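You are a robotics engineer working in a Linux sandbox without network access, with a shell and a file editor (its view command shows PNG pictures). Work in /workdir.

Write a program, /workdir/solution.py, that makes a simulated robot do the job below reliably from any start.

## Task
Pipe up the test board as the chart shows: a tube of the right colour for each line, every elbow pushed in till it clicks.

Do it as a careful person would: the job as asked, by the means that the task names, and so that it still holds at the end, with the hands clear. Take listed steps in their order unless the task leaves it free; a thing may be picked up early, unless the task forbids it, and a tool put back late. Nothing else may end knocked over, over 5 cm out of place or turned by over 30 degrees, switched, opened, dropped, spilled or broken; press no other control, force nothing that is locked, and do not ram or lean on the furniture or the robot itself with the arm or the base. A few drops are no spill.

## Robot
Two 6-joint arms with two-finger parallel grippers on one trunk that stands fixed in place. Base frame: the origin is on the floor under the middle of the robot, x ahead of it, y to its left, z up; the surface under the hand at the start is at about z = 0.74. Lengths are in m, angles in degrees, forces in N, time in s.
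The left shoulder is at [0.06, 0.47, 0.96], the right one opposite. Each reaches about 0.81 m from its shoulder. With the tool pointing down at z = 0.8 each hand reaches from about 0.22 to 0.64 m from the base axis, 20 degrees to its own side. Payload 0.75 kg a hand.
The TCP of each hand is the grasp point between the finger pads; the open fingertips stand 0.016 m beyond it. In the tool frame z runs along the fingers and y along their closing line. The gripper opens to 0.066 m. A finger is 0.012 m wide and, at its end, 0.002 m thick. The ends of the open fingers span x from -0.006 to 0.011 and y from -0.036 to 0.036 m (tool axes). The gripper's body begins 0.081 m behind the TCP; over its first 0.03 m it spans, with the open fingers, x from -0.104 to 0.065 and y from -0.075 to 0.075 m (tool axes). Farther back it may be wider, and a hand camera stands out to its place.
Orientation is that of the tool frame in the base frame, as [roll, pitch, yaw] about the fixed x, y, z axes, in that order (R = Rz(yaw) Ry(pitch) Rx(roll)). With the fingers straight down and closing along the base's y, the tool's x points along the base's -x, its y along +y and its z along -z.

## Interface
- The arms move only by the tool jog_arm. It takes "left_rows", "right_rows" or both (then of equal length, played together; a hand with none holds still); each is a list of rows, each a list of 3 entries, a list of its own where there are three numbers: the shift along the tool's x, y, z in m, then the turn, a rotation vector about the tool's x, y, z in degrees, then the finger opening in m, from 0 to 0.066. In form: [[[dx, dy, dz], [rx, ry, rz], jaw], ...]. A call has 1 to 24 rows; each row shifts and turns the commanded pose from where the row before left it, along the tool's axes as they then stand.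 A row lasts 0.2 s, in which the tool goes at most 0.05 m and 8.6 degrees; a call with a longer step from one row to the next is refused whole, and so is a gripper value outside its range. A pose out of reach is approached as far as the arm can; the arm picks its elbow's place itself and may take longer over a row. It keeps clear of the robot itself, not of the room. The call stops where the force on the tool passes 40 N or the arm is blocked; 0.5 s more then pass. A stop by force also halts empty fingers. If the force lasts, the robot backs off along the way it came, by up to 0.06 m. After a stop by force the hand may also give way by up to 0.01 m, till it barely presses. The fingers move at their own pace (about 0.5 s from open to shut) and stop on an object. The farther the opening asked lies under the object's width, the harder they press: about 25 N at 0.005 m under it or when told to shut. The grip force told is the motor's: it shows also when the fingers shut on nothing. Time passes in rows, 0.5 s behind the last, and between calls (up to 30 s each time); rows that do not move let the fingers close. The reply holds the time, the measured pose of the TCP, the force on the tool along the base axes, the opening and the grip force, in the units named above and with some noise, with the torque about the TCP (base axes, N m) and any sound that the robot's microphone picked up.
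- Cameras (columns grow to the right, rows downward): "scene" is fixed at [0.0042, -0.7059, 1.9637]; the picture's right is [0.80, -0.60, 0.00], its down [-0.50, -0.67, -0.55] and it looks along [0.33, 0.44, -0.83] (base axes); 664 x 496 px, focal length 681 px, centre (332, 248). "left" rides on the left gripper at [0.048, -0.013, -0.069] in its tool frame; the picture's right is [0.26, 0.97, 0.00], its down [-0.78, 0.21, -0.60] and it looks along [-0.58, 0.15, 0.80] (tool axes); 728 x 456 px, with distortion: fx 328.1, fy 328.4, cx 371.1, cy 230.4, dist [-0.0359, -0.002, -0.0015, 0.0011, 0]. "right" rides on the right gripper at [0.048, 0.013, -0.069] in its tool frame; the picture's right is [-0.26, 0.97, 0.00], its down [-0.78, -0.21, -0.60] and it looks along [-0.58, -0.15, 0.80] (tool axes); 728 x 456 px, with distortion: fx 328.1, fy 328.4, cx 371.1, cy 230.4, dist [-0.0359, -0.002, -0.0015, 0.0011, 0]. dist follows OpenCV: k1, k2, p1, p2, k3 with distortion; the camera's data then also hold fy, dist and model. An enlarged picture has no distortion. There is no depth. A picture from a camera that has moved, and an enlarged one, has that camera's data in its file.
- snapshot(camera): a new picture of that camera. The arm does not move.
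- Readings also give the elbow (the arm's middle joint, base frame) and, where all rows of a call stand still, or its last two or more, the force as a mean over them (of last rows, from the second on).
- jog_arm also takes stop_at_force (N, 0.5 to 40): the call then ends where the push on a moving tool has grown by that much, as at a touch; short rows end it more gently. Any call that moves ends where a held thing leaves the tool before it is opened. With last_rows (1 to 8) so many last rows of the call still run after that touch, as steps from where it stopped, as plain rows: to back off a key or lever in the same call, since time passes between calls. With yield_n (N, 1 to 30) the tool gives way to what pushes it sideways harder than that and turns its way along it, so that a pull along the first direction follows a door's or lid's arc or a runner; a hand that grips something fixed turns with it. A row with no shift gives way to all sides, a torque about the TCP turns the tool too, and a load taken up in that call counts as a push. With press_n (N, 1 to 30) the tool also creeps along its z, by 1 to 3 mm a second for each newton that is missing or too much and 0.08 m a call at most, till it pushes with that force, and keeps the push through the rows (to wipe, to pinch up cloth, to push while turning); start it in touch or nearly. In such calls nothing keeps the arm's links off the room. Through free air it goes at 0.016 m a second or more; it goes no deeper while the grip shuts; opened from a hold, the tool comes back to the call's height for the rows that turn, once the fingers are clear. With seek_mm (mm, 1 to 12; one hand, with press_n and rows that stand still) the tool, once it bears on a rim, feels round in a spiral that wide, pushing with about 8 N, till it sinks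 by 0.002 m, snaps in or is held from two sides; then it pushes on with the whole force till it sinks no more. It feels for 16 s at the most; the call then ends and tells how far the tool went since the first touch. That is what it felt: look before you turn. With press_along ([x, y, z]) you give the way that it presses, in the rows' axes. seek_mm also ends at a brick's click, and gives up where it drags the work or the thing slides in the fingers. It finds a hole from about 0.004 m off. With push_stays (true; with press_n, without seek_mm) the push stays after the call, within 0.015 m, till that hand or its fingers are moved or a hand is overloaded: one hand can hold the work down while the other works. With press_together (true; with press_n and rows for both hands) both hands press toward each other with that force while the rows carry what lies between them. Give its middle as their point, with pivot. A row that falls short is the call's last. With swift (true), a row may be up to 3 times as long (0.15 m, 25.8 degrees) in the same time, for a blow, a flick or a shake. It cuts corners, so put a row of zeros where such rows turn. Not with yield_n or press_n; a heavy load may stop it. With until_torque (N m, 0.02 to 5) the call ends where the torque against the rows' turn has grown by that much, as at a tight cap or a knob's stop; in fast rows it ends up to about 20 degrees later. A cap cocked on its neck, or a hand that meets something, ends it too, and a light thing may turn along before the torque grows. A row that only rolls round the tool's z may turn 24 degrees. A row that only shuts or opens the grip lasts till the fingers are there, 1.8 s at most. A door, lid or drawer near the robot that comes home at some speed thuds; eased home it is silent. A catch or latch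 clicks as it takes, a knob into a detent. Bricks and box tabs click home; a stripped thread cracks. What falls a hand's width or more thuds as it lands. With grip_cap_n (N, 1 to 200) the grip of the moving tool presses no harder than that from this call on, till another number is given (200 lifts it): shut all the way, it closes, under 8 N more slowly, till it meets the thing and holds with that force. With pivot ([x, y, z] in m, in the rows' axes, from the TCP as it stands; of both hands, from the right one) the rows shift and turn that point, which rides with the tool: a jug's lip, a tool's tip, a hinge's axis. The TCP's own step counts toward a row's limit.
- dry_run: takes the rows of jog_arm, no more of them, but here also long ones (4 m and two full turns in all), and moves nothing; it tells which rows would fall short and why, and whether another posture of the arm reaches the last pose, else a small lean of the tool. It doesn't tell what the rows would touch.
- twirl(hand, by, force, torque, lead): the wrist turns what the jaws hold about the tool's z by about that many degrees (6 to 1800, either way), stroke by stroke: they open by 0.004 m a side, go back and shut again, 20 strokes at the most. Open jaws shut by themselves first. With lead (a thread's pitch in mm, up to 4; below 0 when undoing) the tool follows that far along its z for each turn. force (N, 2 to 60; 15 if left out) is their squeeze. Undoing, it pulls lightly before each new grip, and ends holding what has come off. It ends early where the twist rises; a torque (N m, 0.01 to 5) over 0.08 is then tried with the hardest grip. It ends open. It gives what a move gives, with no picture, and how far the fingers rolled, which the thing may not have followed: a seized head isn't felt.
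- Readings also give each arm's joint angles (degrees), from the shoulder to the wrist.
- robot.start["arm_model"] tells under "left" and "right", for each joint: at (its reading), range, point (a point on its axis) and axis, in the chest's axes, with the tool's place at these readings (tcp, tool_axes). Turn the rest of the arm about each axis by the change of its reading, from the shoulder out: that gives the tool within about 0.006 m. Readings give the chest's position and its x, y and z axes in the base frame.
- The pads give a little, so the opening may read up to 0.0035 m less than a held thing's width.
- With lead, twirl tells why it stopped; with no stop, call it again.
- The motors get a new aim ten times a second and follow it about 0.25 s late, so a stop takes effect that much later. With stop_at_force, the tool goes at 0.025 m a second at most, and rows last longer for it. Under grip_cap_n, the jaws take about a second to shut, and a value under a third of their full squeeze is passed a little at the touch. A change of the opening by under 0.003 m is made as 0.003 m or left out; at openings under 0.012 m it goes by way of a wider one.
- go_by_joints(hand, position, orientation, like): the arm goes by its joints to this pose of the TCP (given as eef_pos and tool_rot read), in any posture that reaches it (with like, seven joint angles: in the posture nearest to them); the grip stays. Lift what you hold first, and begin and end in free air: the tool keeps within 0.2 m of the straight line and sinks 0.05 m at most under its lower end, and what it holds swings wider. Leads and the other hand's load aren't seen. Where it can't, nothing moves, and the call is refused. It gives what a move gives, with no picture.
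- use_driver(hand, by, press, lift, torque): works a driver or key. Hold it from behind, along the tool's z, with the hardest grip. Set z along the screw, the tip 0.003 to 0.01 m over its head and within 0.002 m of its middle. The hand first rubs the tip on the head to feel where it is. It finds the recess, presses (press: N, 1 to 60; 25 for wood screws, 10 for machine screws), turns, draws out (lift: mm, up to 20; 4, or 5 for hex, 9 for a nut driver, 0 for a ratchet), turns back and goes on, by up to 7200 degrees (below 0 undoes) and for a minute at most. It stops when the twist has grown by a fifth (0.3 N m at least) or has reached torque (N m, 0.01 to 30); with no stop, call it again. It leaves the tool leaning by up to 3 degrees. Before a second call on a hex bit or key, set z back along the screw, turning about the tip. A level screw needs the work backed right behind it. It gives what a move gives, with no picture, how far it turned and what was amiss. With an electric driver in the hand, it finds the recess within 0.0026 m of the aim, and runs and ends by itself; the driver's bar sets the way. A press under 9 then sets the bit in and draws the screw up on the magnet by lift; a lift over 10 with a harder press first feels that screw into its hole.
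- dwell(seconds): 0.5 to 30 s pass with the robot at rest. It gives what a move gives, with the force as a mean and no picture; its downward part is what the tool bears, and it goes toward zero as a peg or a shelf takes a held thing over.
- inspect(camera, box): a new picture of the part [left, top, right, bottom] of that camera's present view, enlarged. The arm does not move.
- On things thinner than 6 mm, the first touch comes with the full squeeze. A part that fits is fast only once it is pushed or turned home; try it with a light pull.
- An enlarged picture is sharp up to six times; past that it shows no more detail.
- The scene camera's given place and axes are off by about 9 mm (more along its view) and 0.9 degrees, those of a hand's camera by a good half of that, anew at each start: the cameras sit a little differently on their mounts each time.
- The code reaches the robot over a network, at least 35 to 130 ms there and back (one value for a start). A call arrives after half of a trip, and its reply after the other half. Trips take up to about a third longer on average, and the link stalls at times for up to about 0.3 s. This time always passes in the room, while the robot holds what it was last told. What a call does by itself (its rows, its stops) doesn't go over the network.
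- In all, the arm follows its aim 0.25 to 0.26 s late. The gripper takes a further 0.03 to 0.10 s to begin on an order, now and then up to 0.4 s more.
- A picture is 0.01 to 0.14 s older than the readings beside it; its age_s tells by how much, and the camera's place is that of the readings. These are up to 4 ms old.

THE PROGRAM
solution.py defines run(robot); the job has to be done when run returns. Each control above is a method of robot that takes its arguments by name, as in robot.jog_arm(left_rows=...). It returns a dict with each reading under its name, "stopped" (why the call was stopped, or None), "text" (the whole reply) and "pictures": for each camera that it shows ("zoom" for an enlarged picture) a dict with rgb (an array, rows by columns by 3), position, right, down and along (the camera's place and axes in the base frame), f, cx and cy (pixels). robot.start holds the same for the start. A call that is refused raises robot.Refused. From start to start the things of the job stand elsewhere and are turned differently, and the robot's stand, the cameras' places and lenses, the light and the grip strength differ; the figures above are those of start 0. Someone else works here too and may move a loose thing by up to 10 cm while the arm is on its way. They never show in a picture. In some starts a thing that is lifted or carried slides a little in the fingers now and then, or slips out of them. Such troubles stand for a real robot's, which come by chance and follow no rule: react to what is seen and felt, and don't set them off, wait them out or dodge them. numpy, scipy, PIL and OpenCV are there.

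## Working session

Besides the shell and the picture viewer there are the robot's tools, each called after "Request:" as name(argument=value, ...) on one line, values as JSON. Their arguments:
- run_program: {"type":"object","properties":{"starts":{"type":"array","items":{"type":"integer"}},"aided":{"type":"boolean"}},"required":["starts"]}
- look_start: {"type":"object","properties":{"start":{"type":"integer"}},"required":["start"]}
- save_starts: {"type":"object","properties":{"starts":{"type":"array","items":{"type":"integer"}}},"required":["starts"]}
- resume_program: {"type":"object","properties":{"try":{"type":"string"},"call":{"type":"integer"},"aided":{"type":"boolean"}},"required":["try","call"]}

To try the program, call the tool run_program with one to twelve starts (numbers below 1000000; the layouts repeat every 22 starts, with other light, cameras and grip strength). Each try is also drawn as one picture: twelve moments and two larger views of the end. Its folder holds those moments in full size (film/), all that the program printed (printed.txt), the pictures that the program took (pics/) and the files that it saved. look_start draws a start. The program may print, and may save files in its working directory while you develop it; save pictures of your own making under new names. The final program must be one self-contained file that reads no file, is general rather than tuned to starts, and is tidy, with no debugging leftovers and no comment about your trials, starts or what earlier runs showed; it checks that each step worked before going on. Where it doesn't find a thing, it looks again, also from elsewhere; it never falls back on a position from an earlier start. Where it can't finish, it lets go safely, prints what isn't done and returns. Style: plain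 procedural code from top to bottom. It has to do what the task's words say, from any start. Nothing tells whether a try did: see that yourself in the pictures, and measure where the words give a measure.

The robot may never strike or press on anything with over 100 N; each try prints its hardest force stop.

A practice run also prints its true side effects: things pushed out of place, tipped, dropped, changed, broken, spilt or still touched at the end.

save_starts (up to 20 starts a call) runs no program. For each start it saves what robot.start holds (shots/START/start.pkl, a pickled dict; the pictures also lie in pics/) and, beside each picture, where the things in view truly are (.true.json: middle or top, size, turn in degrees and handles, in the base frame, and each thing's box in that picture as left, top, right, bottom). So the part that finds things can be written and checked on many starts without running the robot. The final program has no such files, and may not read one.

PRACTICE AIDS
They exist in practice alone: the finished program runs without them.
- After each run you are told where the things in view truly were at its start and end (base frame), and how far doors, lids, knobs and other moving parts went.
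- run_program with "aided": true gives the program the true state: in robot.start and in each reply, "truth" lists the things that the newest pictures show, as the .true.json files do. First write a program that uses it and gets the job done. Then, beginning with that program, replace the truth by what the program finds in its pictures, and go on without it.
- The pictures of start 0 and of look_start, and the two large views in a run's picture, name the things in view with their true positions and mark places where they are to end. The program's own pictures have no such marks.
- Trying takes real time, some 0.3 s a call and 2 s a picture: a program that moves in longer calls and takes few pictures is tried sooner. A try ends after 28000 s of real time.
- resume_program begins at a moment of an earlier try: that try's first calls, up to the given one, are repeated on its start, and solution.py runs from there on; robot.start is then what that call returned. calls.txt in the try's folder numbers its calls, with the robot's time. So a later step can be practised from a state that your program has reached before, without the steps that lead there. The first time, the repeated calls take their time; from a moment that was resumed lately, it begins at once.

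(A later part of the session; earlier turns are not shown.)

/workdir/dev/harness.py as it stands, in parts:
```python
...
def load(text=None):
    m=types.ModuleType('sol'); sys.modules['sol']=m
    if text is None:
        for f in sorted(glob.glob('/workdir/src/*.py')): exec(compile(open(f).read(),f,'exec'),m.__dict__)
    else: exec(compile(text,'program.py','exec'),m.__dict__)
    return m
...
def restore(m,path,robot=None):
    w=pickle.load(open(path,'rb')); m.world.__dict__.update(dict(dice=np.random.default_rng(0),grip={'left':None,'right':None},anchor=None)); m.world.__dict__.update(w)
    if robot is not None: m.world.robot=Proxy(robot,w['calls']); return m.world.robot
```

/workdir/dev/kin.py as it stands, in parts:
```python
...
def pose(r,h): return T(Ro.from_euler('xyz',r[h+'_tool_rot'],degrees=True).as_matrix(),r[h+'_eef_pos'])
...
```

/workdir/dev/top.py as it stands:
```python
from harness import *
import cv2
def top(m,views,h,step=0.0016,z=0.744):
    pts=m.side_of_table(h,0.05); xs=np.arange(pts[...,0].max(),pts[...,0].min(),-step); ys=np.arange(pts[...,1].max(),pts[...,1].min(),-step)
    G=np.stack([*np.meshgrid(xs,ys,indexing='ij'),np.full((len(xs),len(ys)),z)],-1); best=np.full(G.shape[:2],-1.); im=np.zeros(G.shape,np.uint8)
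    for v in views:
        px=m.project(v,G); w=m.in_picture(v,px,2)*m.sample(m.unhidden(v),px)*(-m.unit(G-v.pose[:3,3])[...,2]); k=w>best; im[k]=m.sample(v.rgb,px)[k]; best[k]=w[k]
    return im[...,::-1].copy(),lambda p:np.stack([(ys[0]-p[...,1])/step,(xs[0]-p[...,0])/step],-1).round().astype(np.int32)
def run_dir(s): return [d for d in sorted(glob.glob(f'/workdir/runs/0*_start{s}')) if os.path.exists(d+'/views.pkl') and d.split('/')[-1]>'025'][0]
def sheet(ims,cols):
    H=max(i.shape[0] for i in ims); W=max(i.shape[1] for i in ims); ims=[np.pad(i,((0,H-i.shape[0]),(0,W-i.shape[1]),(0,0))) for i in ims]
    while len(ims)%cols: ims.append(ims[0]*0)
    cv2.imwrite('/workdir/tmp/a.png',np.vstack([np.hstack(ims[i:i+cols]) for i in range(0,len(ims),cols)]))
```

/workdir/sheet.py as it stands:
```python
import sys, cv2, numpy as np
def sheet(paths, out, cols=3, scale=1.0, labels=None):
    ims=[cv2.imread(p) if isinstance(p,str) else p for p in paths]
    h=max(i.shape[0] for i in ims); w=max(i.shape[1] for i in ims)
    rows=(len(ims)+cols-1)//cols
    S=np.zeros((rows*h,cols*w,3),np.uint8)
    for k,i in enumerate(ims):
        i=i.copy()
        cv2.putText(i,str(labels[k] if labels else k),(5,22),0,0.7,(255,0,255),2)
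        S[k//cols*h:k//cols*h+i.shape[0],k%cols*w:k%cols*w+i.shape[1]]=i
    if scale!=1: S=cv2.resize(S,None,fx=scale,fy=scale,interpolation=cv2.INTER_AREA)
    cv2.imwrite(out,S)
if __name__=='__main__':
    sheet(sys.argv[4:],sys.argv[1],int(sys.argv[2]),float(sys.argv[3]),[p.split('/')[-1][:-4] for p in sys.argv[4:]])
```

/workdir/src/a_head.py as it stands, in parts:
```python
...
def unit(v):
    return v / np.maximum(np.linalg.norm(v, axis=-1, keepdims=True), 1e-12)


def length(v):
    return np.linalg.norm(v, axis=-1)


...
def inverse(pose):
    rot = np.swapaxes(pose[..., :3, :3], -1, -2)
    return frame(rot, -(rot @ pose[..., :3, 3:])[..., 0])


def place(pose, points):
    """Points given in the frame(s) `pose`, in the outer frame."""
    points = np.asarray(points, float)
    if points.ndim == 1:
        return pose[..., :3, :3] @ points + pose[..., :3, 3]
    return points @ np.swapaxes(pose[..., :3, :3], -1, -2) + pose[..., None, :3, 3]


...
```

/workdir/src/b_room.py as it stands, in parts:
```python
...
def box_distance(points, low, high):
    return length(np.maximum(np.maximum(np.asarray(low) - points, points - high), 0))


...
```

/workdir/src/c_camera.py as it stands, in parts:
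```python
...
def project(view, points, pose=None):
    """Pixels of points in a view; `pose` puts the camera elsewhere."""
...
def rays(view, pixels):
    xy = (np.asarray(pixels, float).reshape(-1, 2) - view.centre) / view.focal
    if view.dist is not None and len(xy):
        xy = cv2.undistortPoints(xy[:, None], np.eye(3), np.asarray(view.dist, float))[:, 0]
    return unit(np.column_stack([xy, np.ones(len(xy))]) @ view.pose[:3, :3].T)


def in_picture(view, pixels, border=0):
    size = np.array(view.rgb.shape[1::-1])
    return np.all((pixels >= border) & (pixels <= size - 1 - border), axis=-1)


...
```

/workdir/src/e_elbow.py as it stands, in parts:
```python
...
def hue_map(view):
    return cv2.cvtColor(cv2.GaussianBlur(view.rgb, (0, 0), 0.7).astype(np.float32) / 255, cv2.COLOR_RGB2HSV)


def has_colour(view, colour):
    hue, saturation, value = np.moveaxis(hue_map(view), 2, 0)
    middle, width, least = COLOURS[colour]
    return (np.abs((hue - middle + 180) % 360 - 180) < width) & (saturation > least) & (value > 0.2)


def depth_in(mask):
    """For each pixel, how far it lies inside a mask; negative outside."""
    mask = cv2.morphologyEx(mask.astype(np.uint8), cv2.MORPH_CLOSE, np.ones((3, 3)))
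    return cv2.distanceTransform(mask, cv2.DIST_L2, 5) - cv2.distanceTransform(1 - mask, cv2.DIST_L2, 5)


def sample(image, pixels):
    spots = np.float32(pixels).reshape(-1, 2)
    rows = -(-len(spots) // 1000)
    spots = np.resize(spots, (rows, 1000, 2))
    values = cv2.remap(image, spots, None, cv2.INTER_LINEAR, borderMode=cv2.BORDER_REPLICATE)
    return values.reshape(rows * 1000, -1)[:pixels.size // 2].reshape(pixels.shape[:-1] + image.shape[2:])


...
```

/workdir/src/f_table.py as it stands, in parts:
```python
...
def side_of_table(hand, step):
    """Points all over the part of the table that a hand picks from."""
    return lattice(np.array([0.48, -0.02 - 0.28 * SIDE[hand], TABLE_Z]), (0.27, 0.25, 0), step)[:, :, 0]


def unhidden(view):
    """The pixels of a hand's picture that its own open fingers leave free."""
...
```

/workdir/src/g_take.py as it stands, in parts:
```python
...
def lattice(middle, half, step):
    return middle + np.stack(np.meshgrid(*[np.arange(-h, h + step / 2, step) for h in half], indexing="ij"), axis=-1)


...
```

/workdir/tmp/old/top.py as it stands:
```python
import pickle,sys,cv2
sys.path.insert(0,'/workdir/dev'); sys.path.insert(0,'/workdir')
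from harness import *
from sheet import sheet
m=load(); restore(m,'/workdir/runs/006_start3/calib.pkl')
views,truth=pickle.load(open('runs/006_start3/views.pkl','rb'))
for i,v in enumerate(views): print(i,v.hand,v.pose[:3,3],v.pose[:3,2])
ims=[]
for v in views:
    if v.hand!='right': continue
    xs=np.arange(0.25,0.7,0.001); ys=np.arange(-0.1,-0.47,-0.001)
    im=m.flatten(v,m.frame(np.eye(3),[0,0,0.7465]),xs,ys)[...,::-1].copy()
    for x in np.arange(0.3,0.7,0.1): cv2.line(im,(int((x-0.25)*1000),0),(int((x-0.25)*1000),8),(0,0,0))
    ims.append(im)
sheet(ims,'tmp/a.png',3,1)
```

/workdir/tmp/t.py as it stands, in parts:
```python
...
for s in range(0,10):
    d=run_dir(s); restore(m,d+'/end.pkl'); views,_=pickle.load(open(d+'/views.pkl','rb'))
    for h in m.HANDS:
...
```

View /workdir/tmp/a.png

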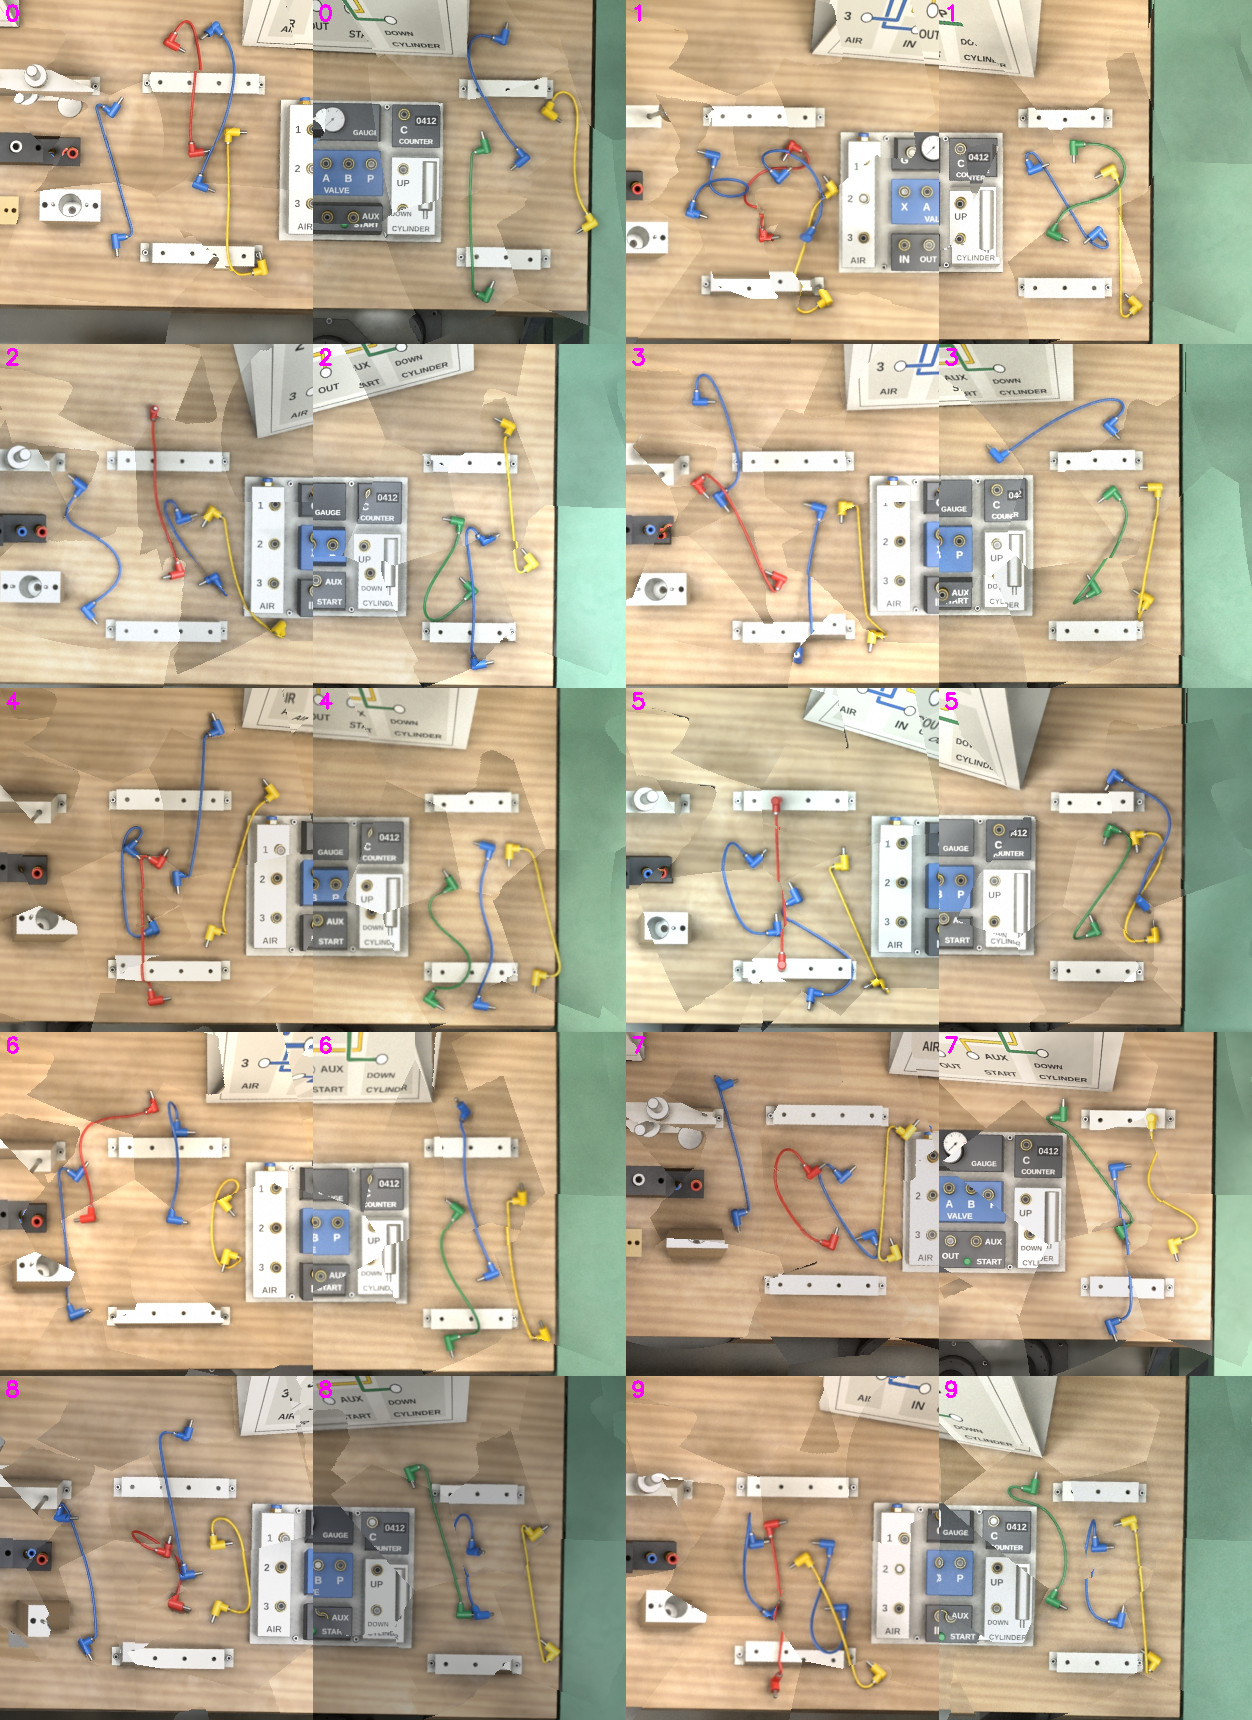

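```bash
cd /workdir; cat >> src/f_table.py <<'EOF'


def evidence(views, maps, points, prior=0.7):
    """The mean, over the views that show each point, of what their maps hold there."""
    total, count = 0, 0
    for view, image in zip(views, maps):
        pixels = project(view, points)
        values = sample(image, pixels) * in_picture(view, pixels)[..., None]
        total, count = total + values[..., 1:], count + values[..., :1]
    return total / (count + prior), count[..., 0]


def stack_maps(view, layers):
    """Maps for `evidence`: where the picture counts, and the layers there."""
    return np.float32(np.dstack([np.ones(view.rgb.shape[:2])] + layers) * unhidden(view)[..., None])


def colour_maps(views, colour):
    """For each view, how much each pixel looks like the middle of a tube, and of an elbow."""
    maps = []
    for view in views:
        pixels = np.dstack(np.meshgrid(*[np.linspace(0, size - 1, 16) for size in view.rgb.shape[1::-1]]))
        sights = rays(view, pixels)
        scale = (view.pose[2, 3] - TABLE_Z) / np.maximum(-sights[:, 2], 0.3) * (sights @ view.pose[:3, 2]) / view.focal[0]
        depth = depth_in(has_colour(view, colour)) * cv2.resize(scale.reshape(16, 16), view.rgb.shape[1::-1])
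        maps.append(stack_maps(view, [np.clip((depth + 0.003) / 0.005, 0, 1), np.clip((depth - 0.002) / 0.003, 0, 1) * (depth < 0.011)]))
    return maps


def find_elbows(views, maps, ground):
    """Middles of the coloured lumps that the views show over the points `ground`."""
    near = np.any([(evidence(views, maps, ground + [0, 0, z])[0][..., 1] > 0.15) for z in (0.008, 0.02, 0.032)], axis=0)
    points = (ground[near][:, None] + lattice(0.02 * UP, (0.001, 0.001, 0.016), 0.002).reshape(-1, 3)).reshape(-1, 3)
    score = evidence(views, maps, points)[0][:, 1] if len(points) else np.zeros(1)
    elbows = []
    while score.max() > 0.35:
        gaps = length(points - points[score.argmax()])
        elbows.append(np.average(points, axis=0, weights=(gaps < 0.008) * np.maximum(score - 0.7 * score.max(), 0)))
        score = score * (length((points - elbows[-1]) * [1, 1, 0.6]) > 0.015)
    return np.array(elbows).reshape(-1, 3)


STEP = 0.005


def trace(views, maps, start, ends):
    """For each of `ends`, the best line of the tube's colour to it from `start`, with its score."""
    heads = unit(lattice(0, (2, 2, 2), 1).reshape(-1, 3) + 0.01)
    lines, scores = np.tile(start, (len(heads), 1, 1)), np.zeros(len(heads))
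    bends = np.array([[0, 0]] + [[bend * np.cos(a), bend * np.sin(a)] for bend, count in ((0.15, 6), (0.35, 8), (0.6, 8))
                                 for a in np.arange(count) * 2 * np.pi / count])
    best = [(-np.inf, None)] * len(ends)
    for _ in range(66):
        aside = unit(np.cross(heads, UP + 0.001))
        onward = unit(heads[:, None] + bends @ np.stack([aside, np.cross(aside, heads)], axis=1))
        points = lines[:, -1:] + STEP * onward
        again = (length(points[:, :, None] - lines[:, None, :-3]) < 0.004).any(axis=2)
        total = (scores[:, None] + evidence(views, maps, points)[0][..., 0] - 0.5 - 0.5 * length(bends) ** 2 - 0.7 * again
                 - 300 * np.maximum(0, TABLE_Z - points[..., 2])).ravel()
        order = np.argsort(-total)[:1200]
        cells = np.hstack([points.reshape(-1, 3)[order] / 0.003, onward.reshape(-1, 3)[order] * 1.5]).round()
        order = order[np.sort(np.unique(cells, axis=0, return_index=True)[1])[:90]]
        lines = np.concatenate([lines[order // len(bends)], points.reshape(-1, 1, 3)[order]], axis=1)
        heads, scores = onward.reshape(-1, 3)[order], total[order]
        for n, end in enumerate(ends):
            arrived = scores - 1000 * np.maximum(0, length(lines[:, -1] - end) - 0.003)
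            if arrived.max() > best[n][0]:
                best[n] = arrived.max(), lines[arrived.argmax()]
    return best


def find_tubes(views, ground):
    """The loose tubes that the views show: colour, and middle line from elbow to elbow."""
    tubes = []
    for colour in COLOURS:
        maps = colour_maps(views, colour)
        elbows = find_elbows(views, maps, ground)
        found = [(score, a, b, line) for a in range(len(elbows))
                 for b, (score, line) in enumerate(trace(views, maps, elbows[a], elbows)) if a != b and score > 3]
        used = set()
        for score, a, b, line in sorted(found, key=lambda entry: -entry[0]):
            if not used & {a, b}:
                used |= {a, b}
                tubes.append(Record(colour=colour, line=line, score=score))
        tubes += [Record(colour=colour, line=elbow[None], score=0) for n, elbow in enumerate(elbows) if n not in used]
    return tubes
EOF
cat > dev/tr.py <<'EOF'
from top import *
m=load(); ims=[]; COL=dict(red=(0,0,120),blue=(120,0,0),green=(0,90,0),yellow=(0,110,110))
for s in map(int,sys.argv[1:]):
    d=run_dir(s); restore(m,d+'/end.pkl'); views,_=pickle.load(open(d+'/views.pkl','rb'))
    for h in m.HANDS:
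        t=time.time(); g=m.side_of_table(h,0.004).reshape(-1,3); g=g[m.box_distance(m.place(m.inverse(m.world.board),g),(-0.125,-0.095,-1),(0.125,0.095,0))>0]
        tubes=m.find_tubes(views[h],g); print(s,h[0],'%.1fs'%(time.time()-t),' '.join(f'{t.colour[0]}{len(t.line)}/{t.score:.0f}/{(t.line[[0,-1],2].max()-0.74)*1000:.0f}' for t in tubes))
        im,f=top(m,views[h],h); cv2.putText(im,str(s),(5,20),0,0.7,(255,0,255),2); ims.append(im)
        for t in tubes:
            cv2.polylines(im,[f(t.line)],False,(255,255,255),1)
            for p in f(t.line[[0,-1]]): cv2.circle(im,p.tolist(),8,COL[t.colour],1)
sheet(ims,4)
EOF
dev/py dev/tr.py 0 1 2 3 4 5 6 7
```

```text
0 l 10.1s r67/21/33 r60/19/9 r1/0/7 r1/0/5 r1/0/25 y62/18/30 y54/17/15 y63/16/26 b61/10/34 b59/10/32 b54/6/17 b1/0/7 b1/0/25
0 r 7.4s y67/23/31 y56/21/10 y58/20/34 y1/0/4 g1/0/8 g1/0/8 g1/0/30 b57/13/10 b1/0/9 b1/0/24
1 l 8.8s r60/11/7 r1/0/7 r1/0/28 r1/0/23 r1/0/12 y63/11/23 y1/0/9 b60/9/28 b55/6/24 b1/0/7 b1/0/32 b1/0/23 b1/0/28
1 r 3.6s y54/14/7 g1/0/8 g1/0/7 b66/6/31 b1/0/7
2 l 8.1s r60/16/26 r1/0/6 r1/0/22 y57/13/33 y1/0/10 y1/0/4 b59/9/26 b60/9/19 b61/9/31 b1/0/6 b1/0/23
2 r 3.7s y1/0/7 g1/0/9 b55/8/11 b1/0/25 b1/0/32
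3 l 9.1s r59/19/32 r63/18/29 r1/0/9 r1/0/26 r1/0/6 y64/16/6 y1/0/9 b59/7/26 b1/0/8 b1/0/9 b1/0/27 b1/0/7 b1/0/5 b1/0/26 b1/0/22
3 r 5.2s y60/14/27 y1/0/6 g1/0/6 g1/0/5 b64/11/34 b55/9/10 b1/0/29
4 l 9.4s r65/19/15 r67/18/7 r1/0/28 r1/0/30 y56/19/24 y53/13/24 y1/0/8 y1/0/4 b57/4/8 b59/3/9 b1/0/9 b1/0/28 b1/0/28
4 r 6.6s y66/20/28 y67/19/7 y1/0/7 g1/0/7 g1/0/6 g1/0/31 b1/0/8 b1/0/9 b1/0/25 b1/0/23
5 l 8.3s r56/8/33 r1/0/23 y1/0/8 y1/0/6 y1/0/31 y1/0/16 b60/6/26 b64/5/26 b1/0/6 b1/0/5 b1/0/24 b1/0/18 b1/0/5
5 r 6.7s y67/14/30 y1/0/10 y1/0/7 y1/0/6 g1/0/8 g1/0/7 g1/0/31 g1/0/24 b56/9/16 b1/0/15 b1/0/26
6 l 10.5s r65/16/34 r1/0/11 r1/0/10 r1/0/30 r1/0/6 r1/0/25 y64/18/26 y51/16/12 y62/14/5 y54/14/13 y1/0/33 b1/0/8 b1/0/9 b1/0/11 b1/0/30 b1/0/12 b1/0/21
6 r 5.8s y61/18/21 y50/15/5 y1/0/22 y1/0/5 g1/0/7 g1/0/6 b1/0/7 b1/0/10 b1/0/22
7 l 8.6s r61/21/23 r67/19/7 r67/18/23 r1/0/22 y59/13/26 y1/0/13 y1/0/10 b48/5/13 b1/0/7 b1/0/8 b1/0/22 b1/0/15
7 r 4.2s y1/0/34 g1/0/9 g1/0/29 g1/0/8 b1/0/10 b1/0/9 b1/0/29
```

View /workdir/tmp/a.png

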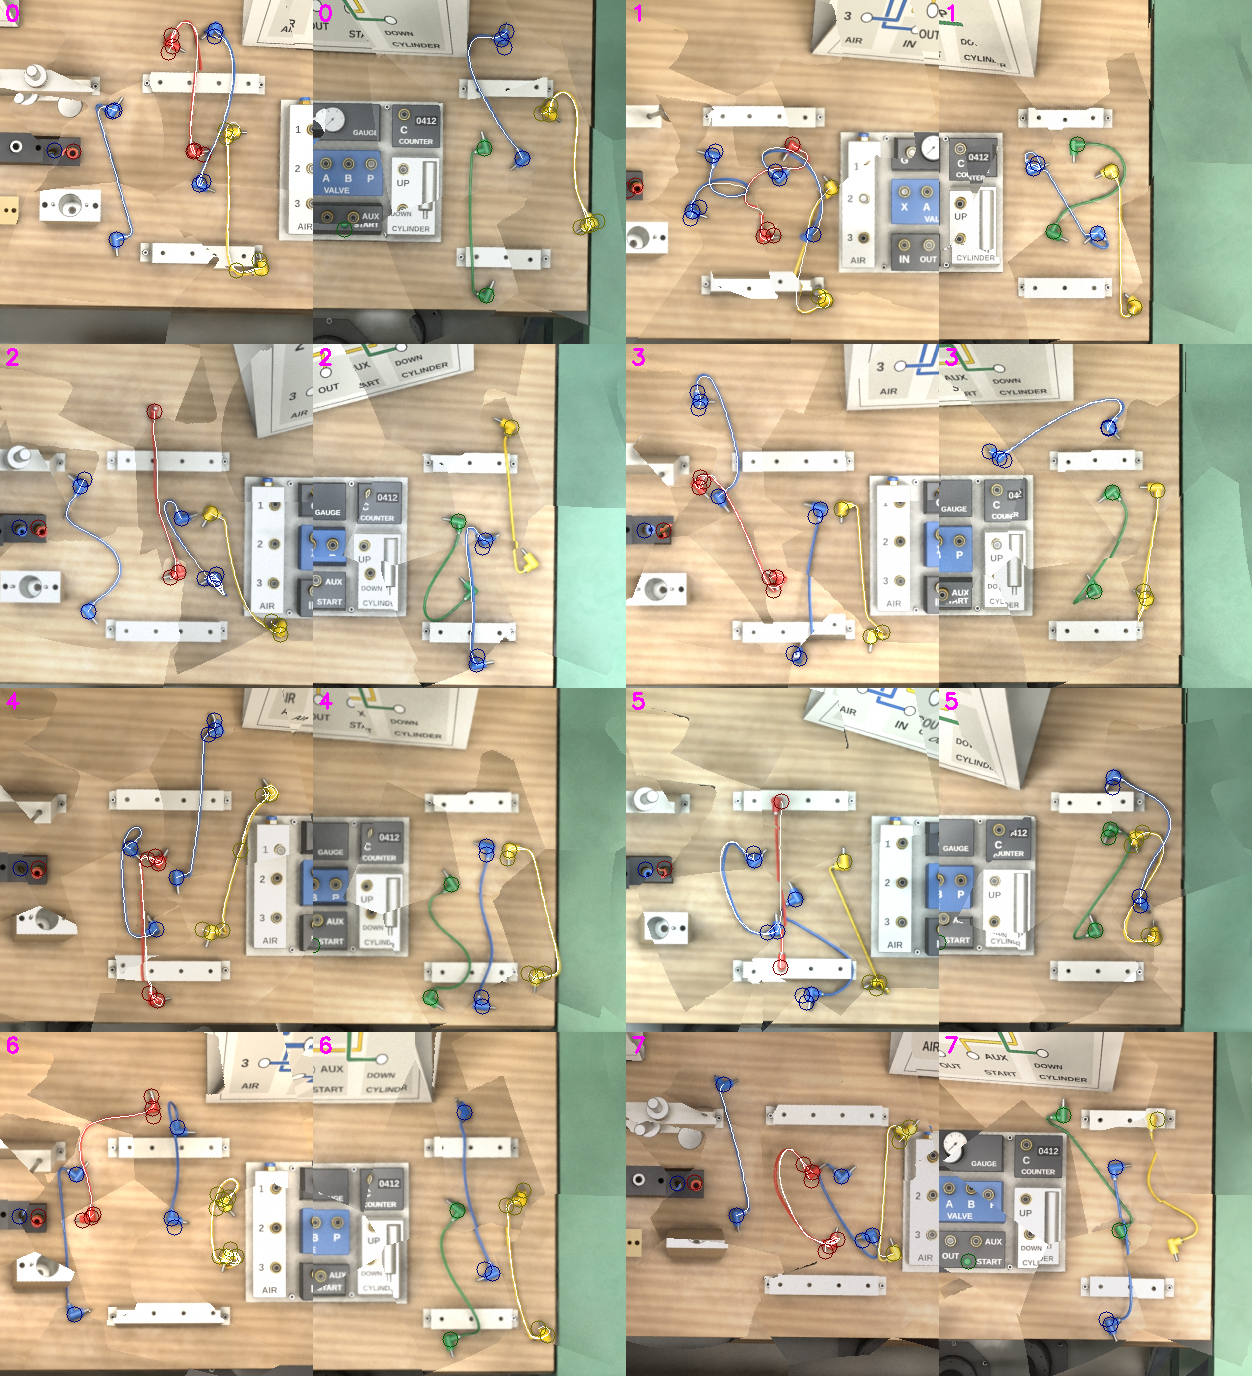

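```bash
cd /workdir; cat > tmp/t.py <<'EOF'
from top import *
m=load(); ims=[]
for s,h,p in ((2,'right',[0.416, -0.391, 0.746]),(7,'right',[0.414, -0.43, 0.747]),(6,'left',[0.461, 0.228, 0.746]),(5,'left',[0.481, 0.169, 0.746]),(4,'right',[0.499, -0.318, 0.748])):
    d=run_dir(s); restore(m,d+'/end.pkl'); views,_=pickle.load(open(d+'/views.pkl','rb')); row=[]
    for v in views[h]:
        c=m.project(v,np.array(p))
        if not(m.in_picture(v,c,30) and m.sample(m.unhidden(v),c)): continue
        x,y=c.astype(int); sl=np.s_[max(y-40,0):y+40,max(x-40,0):x+40]; a=v.rgb[sl][...,::-1]; k=np.zeros_like(a)
        for col,rgb in dict(red=(0,0,255),blue=(255,0,0),green=(0,200,0),yellow=(0,220,220)).items(): k[m.has_colour(v,col)[sl]]=rgb
        row.append(cv2.resize(np.hstack([a,k]),(400,200),interpolation=cv2.INTER_NEAREST)); print(s,v.rgb[y,x],m.hue_map(v)[y,x],np.median(a.reshape(-1,3),0)[::-1])
        if len(row)==3: break
    ims+=row+[row[0]*0]*(3-len(row))
sheet(ims,3)
EOF
dev/py tmp/t.py
```

```text
2 [255 253 112] [57.8571  0.5512  0.9961] [240. 218. 182.]
2 [235 200  42] [49.2391  0.7931  0.9098] [226. 204. 168.]
2 [168 141  81] [42.1978  0.523   0.6824] [251. 227. 184.]
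7 [246 214  83] [48.0769  0.6446  0.949 ] [231. 197. 155.]
7 [238 234 149] [56.5909  0.3697  0.9333] [231. 202. 159.]
7 [255 248 143] [55.6363  0.4331  0.9961] [231. 193. 151.]
6 [ 97 139 208] [217.6364   0.534    0.8078] [212. 171. 126.]
6 [113 156 229] [218.087    0.5022   0.898 ] [231. 187. 141.]
6 [120 164 240] [217.686    0.5105   0.9294] [228. 188. 148.]
5 [238 230 107] [56.1905  0.5478  0.902 ] [209. 192. 152.]
5 [207 189 109] [49.4118  0.4857  0.8235] [208. 194. 160.]
5 [163 136  34] [48.      0.7647  0.6667] [197. 188. 152.]
4 [171 151 125] [34.6666  0.2632  0.6706] [189. 164. 134.]
4 [145 125  98] [34.4681  0.3264  0.5647] [146. 126.  97.]
4 [210 187 164] [30.      0.2039  0.8078] [221. 187. 142.]
```

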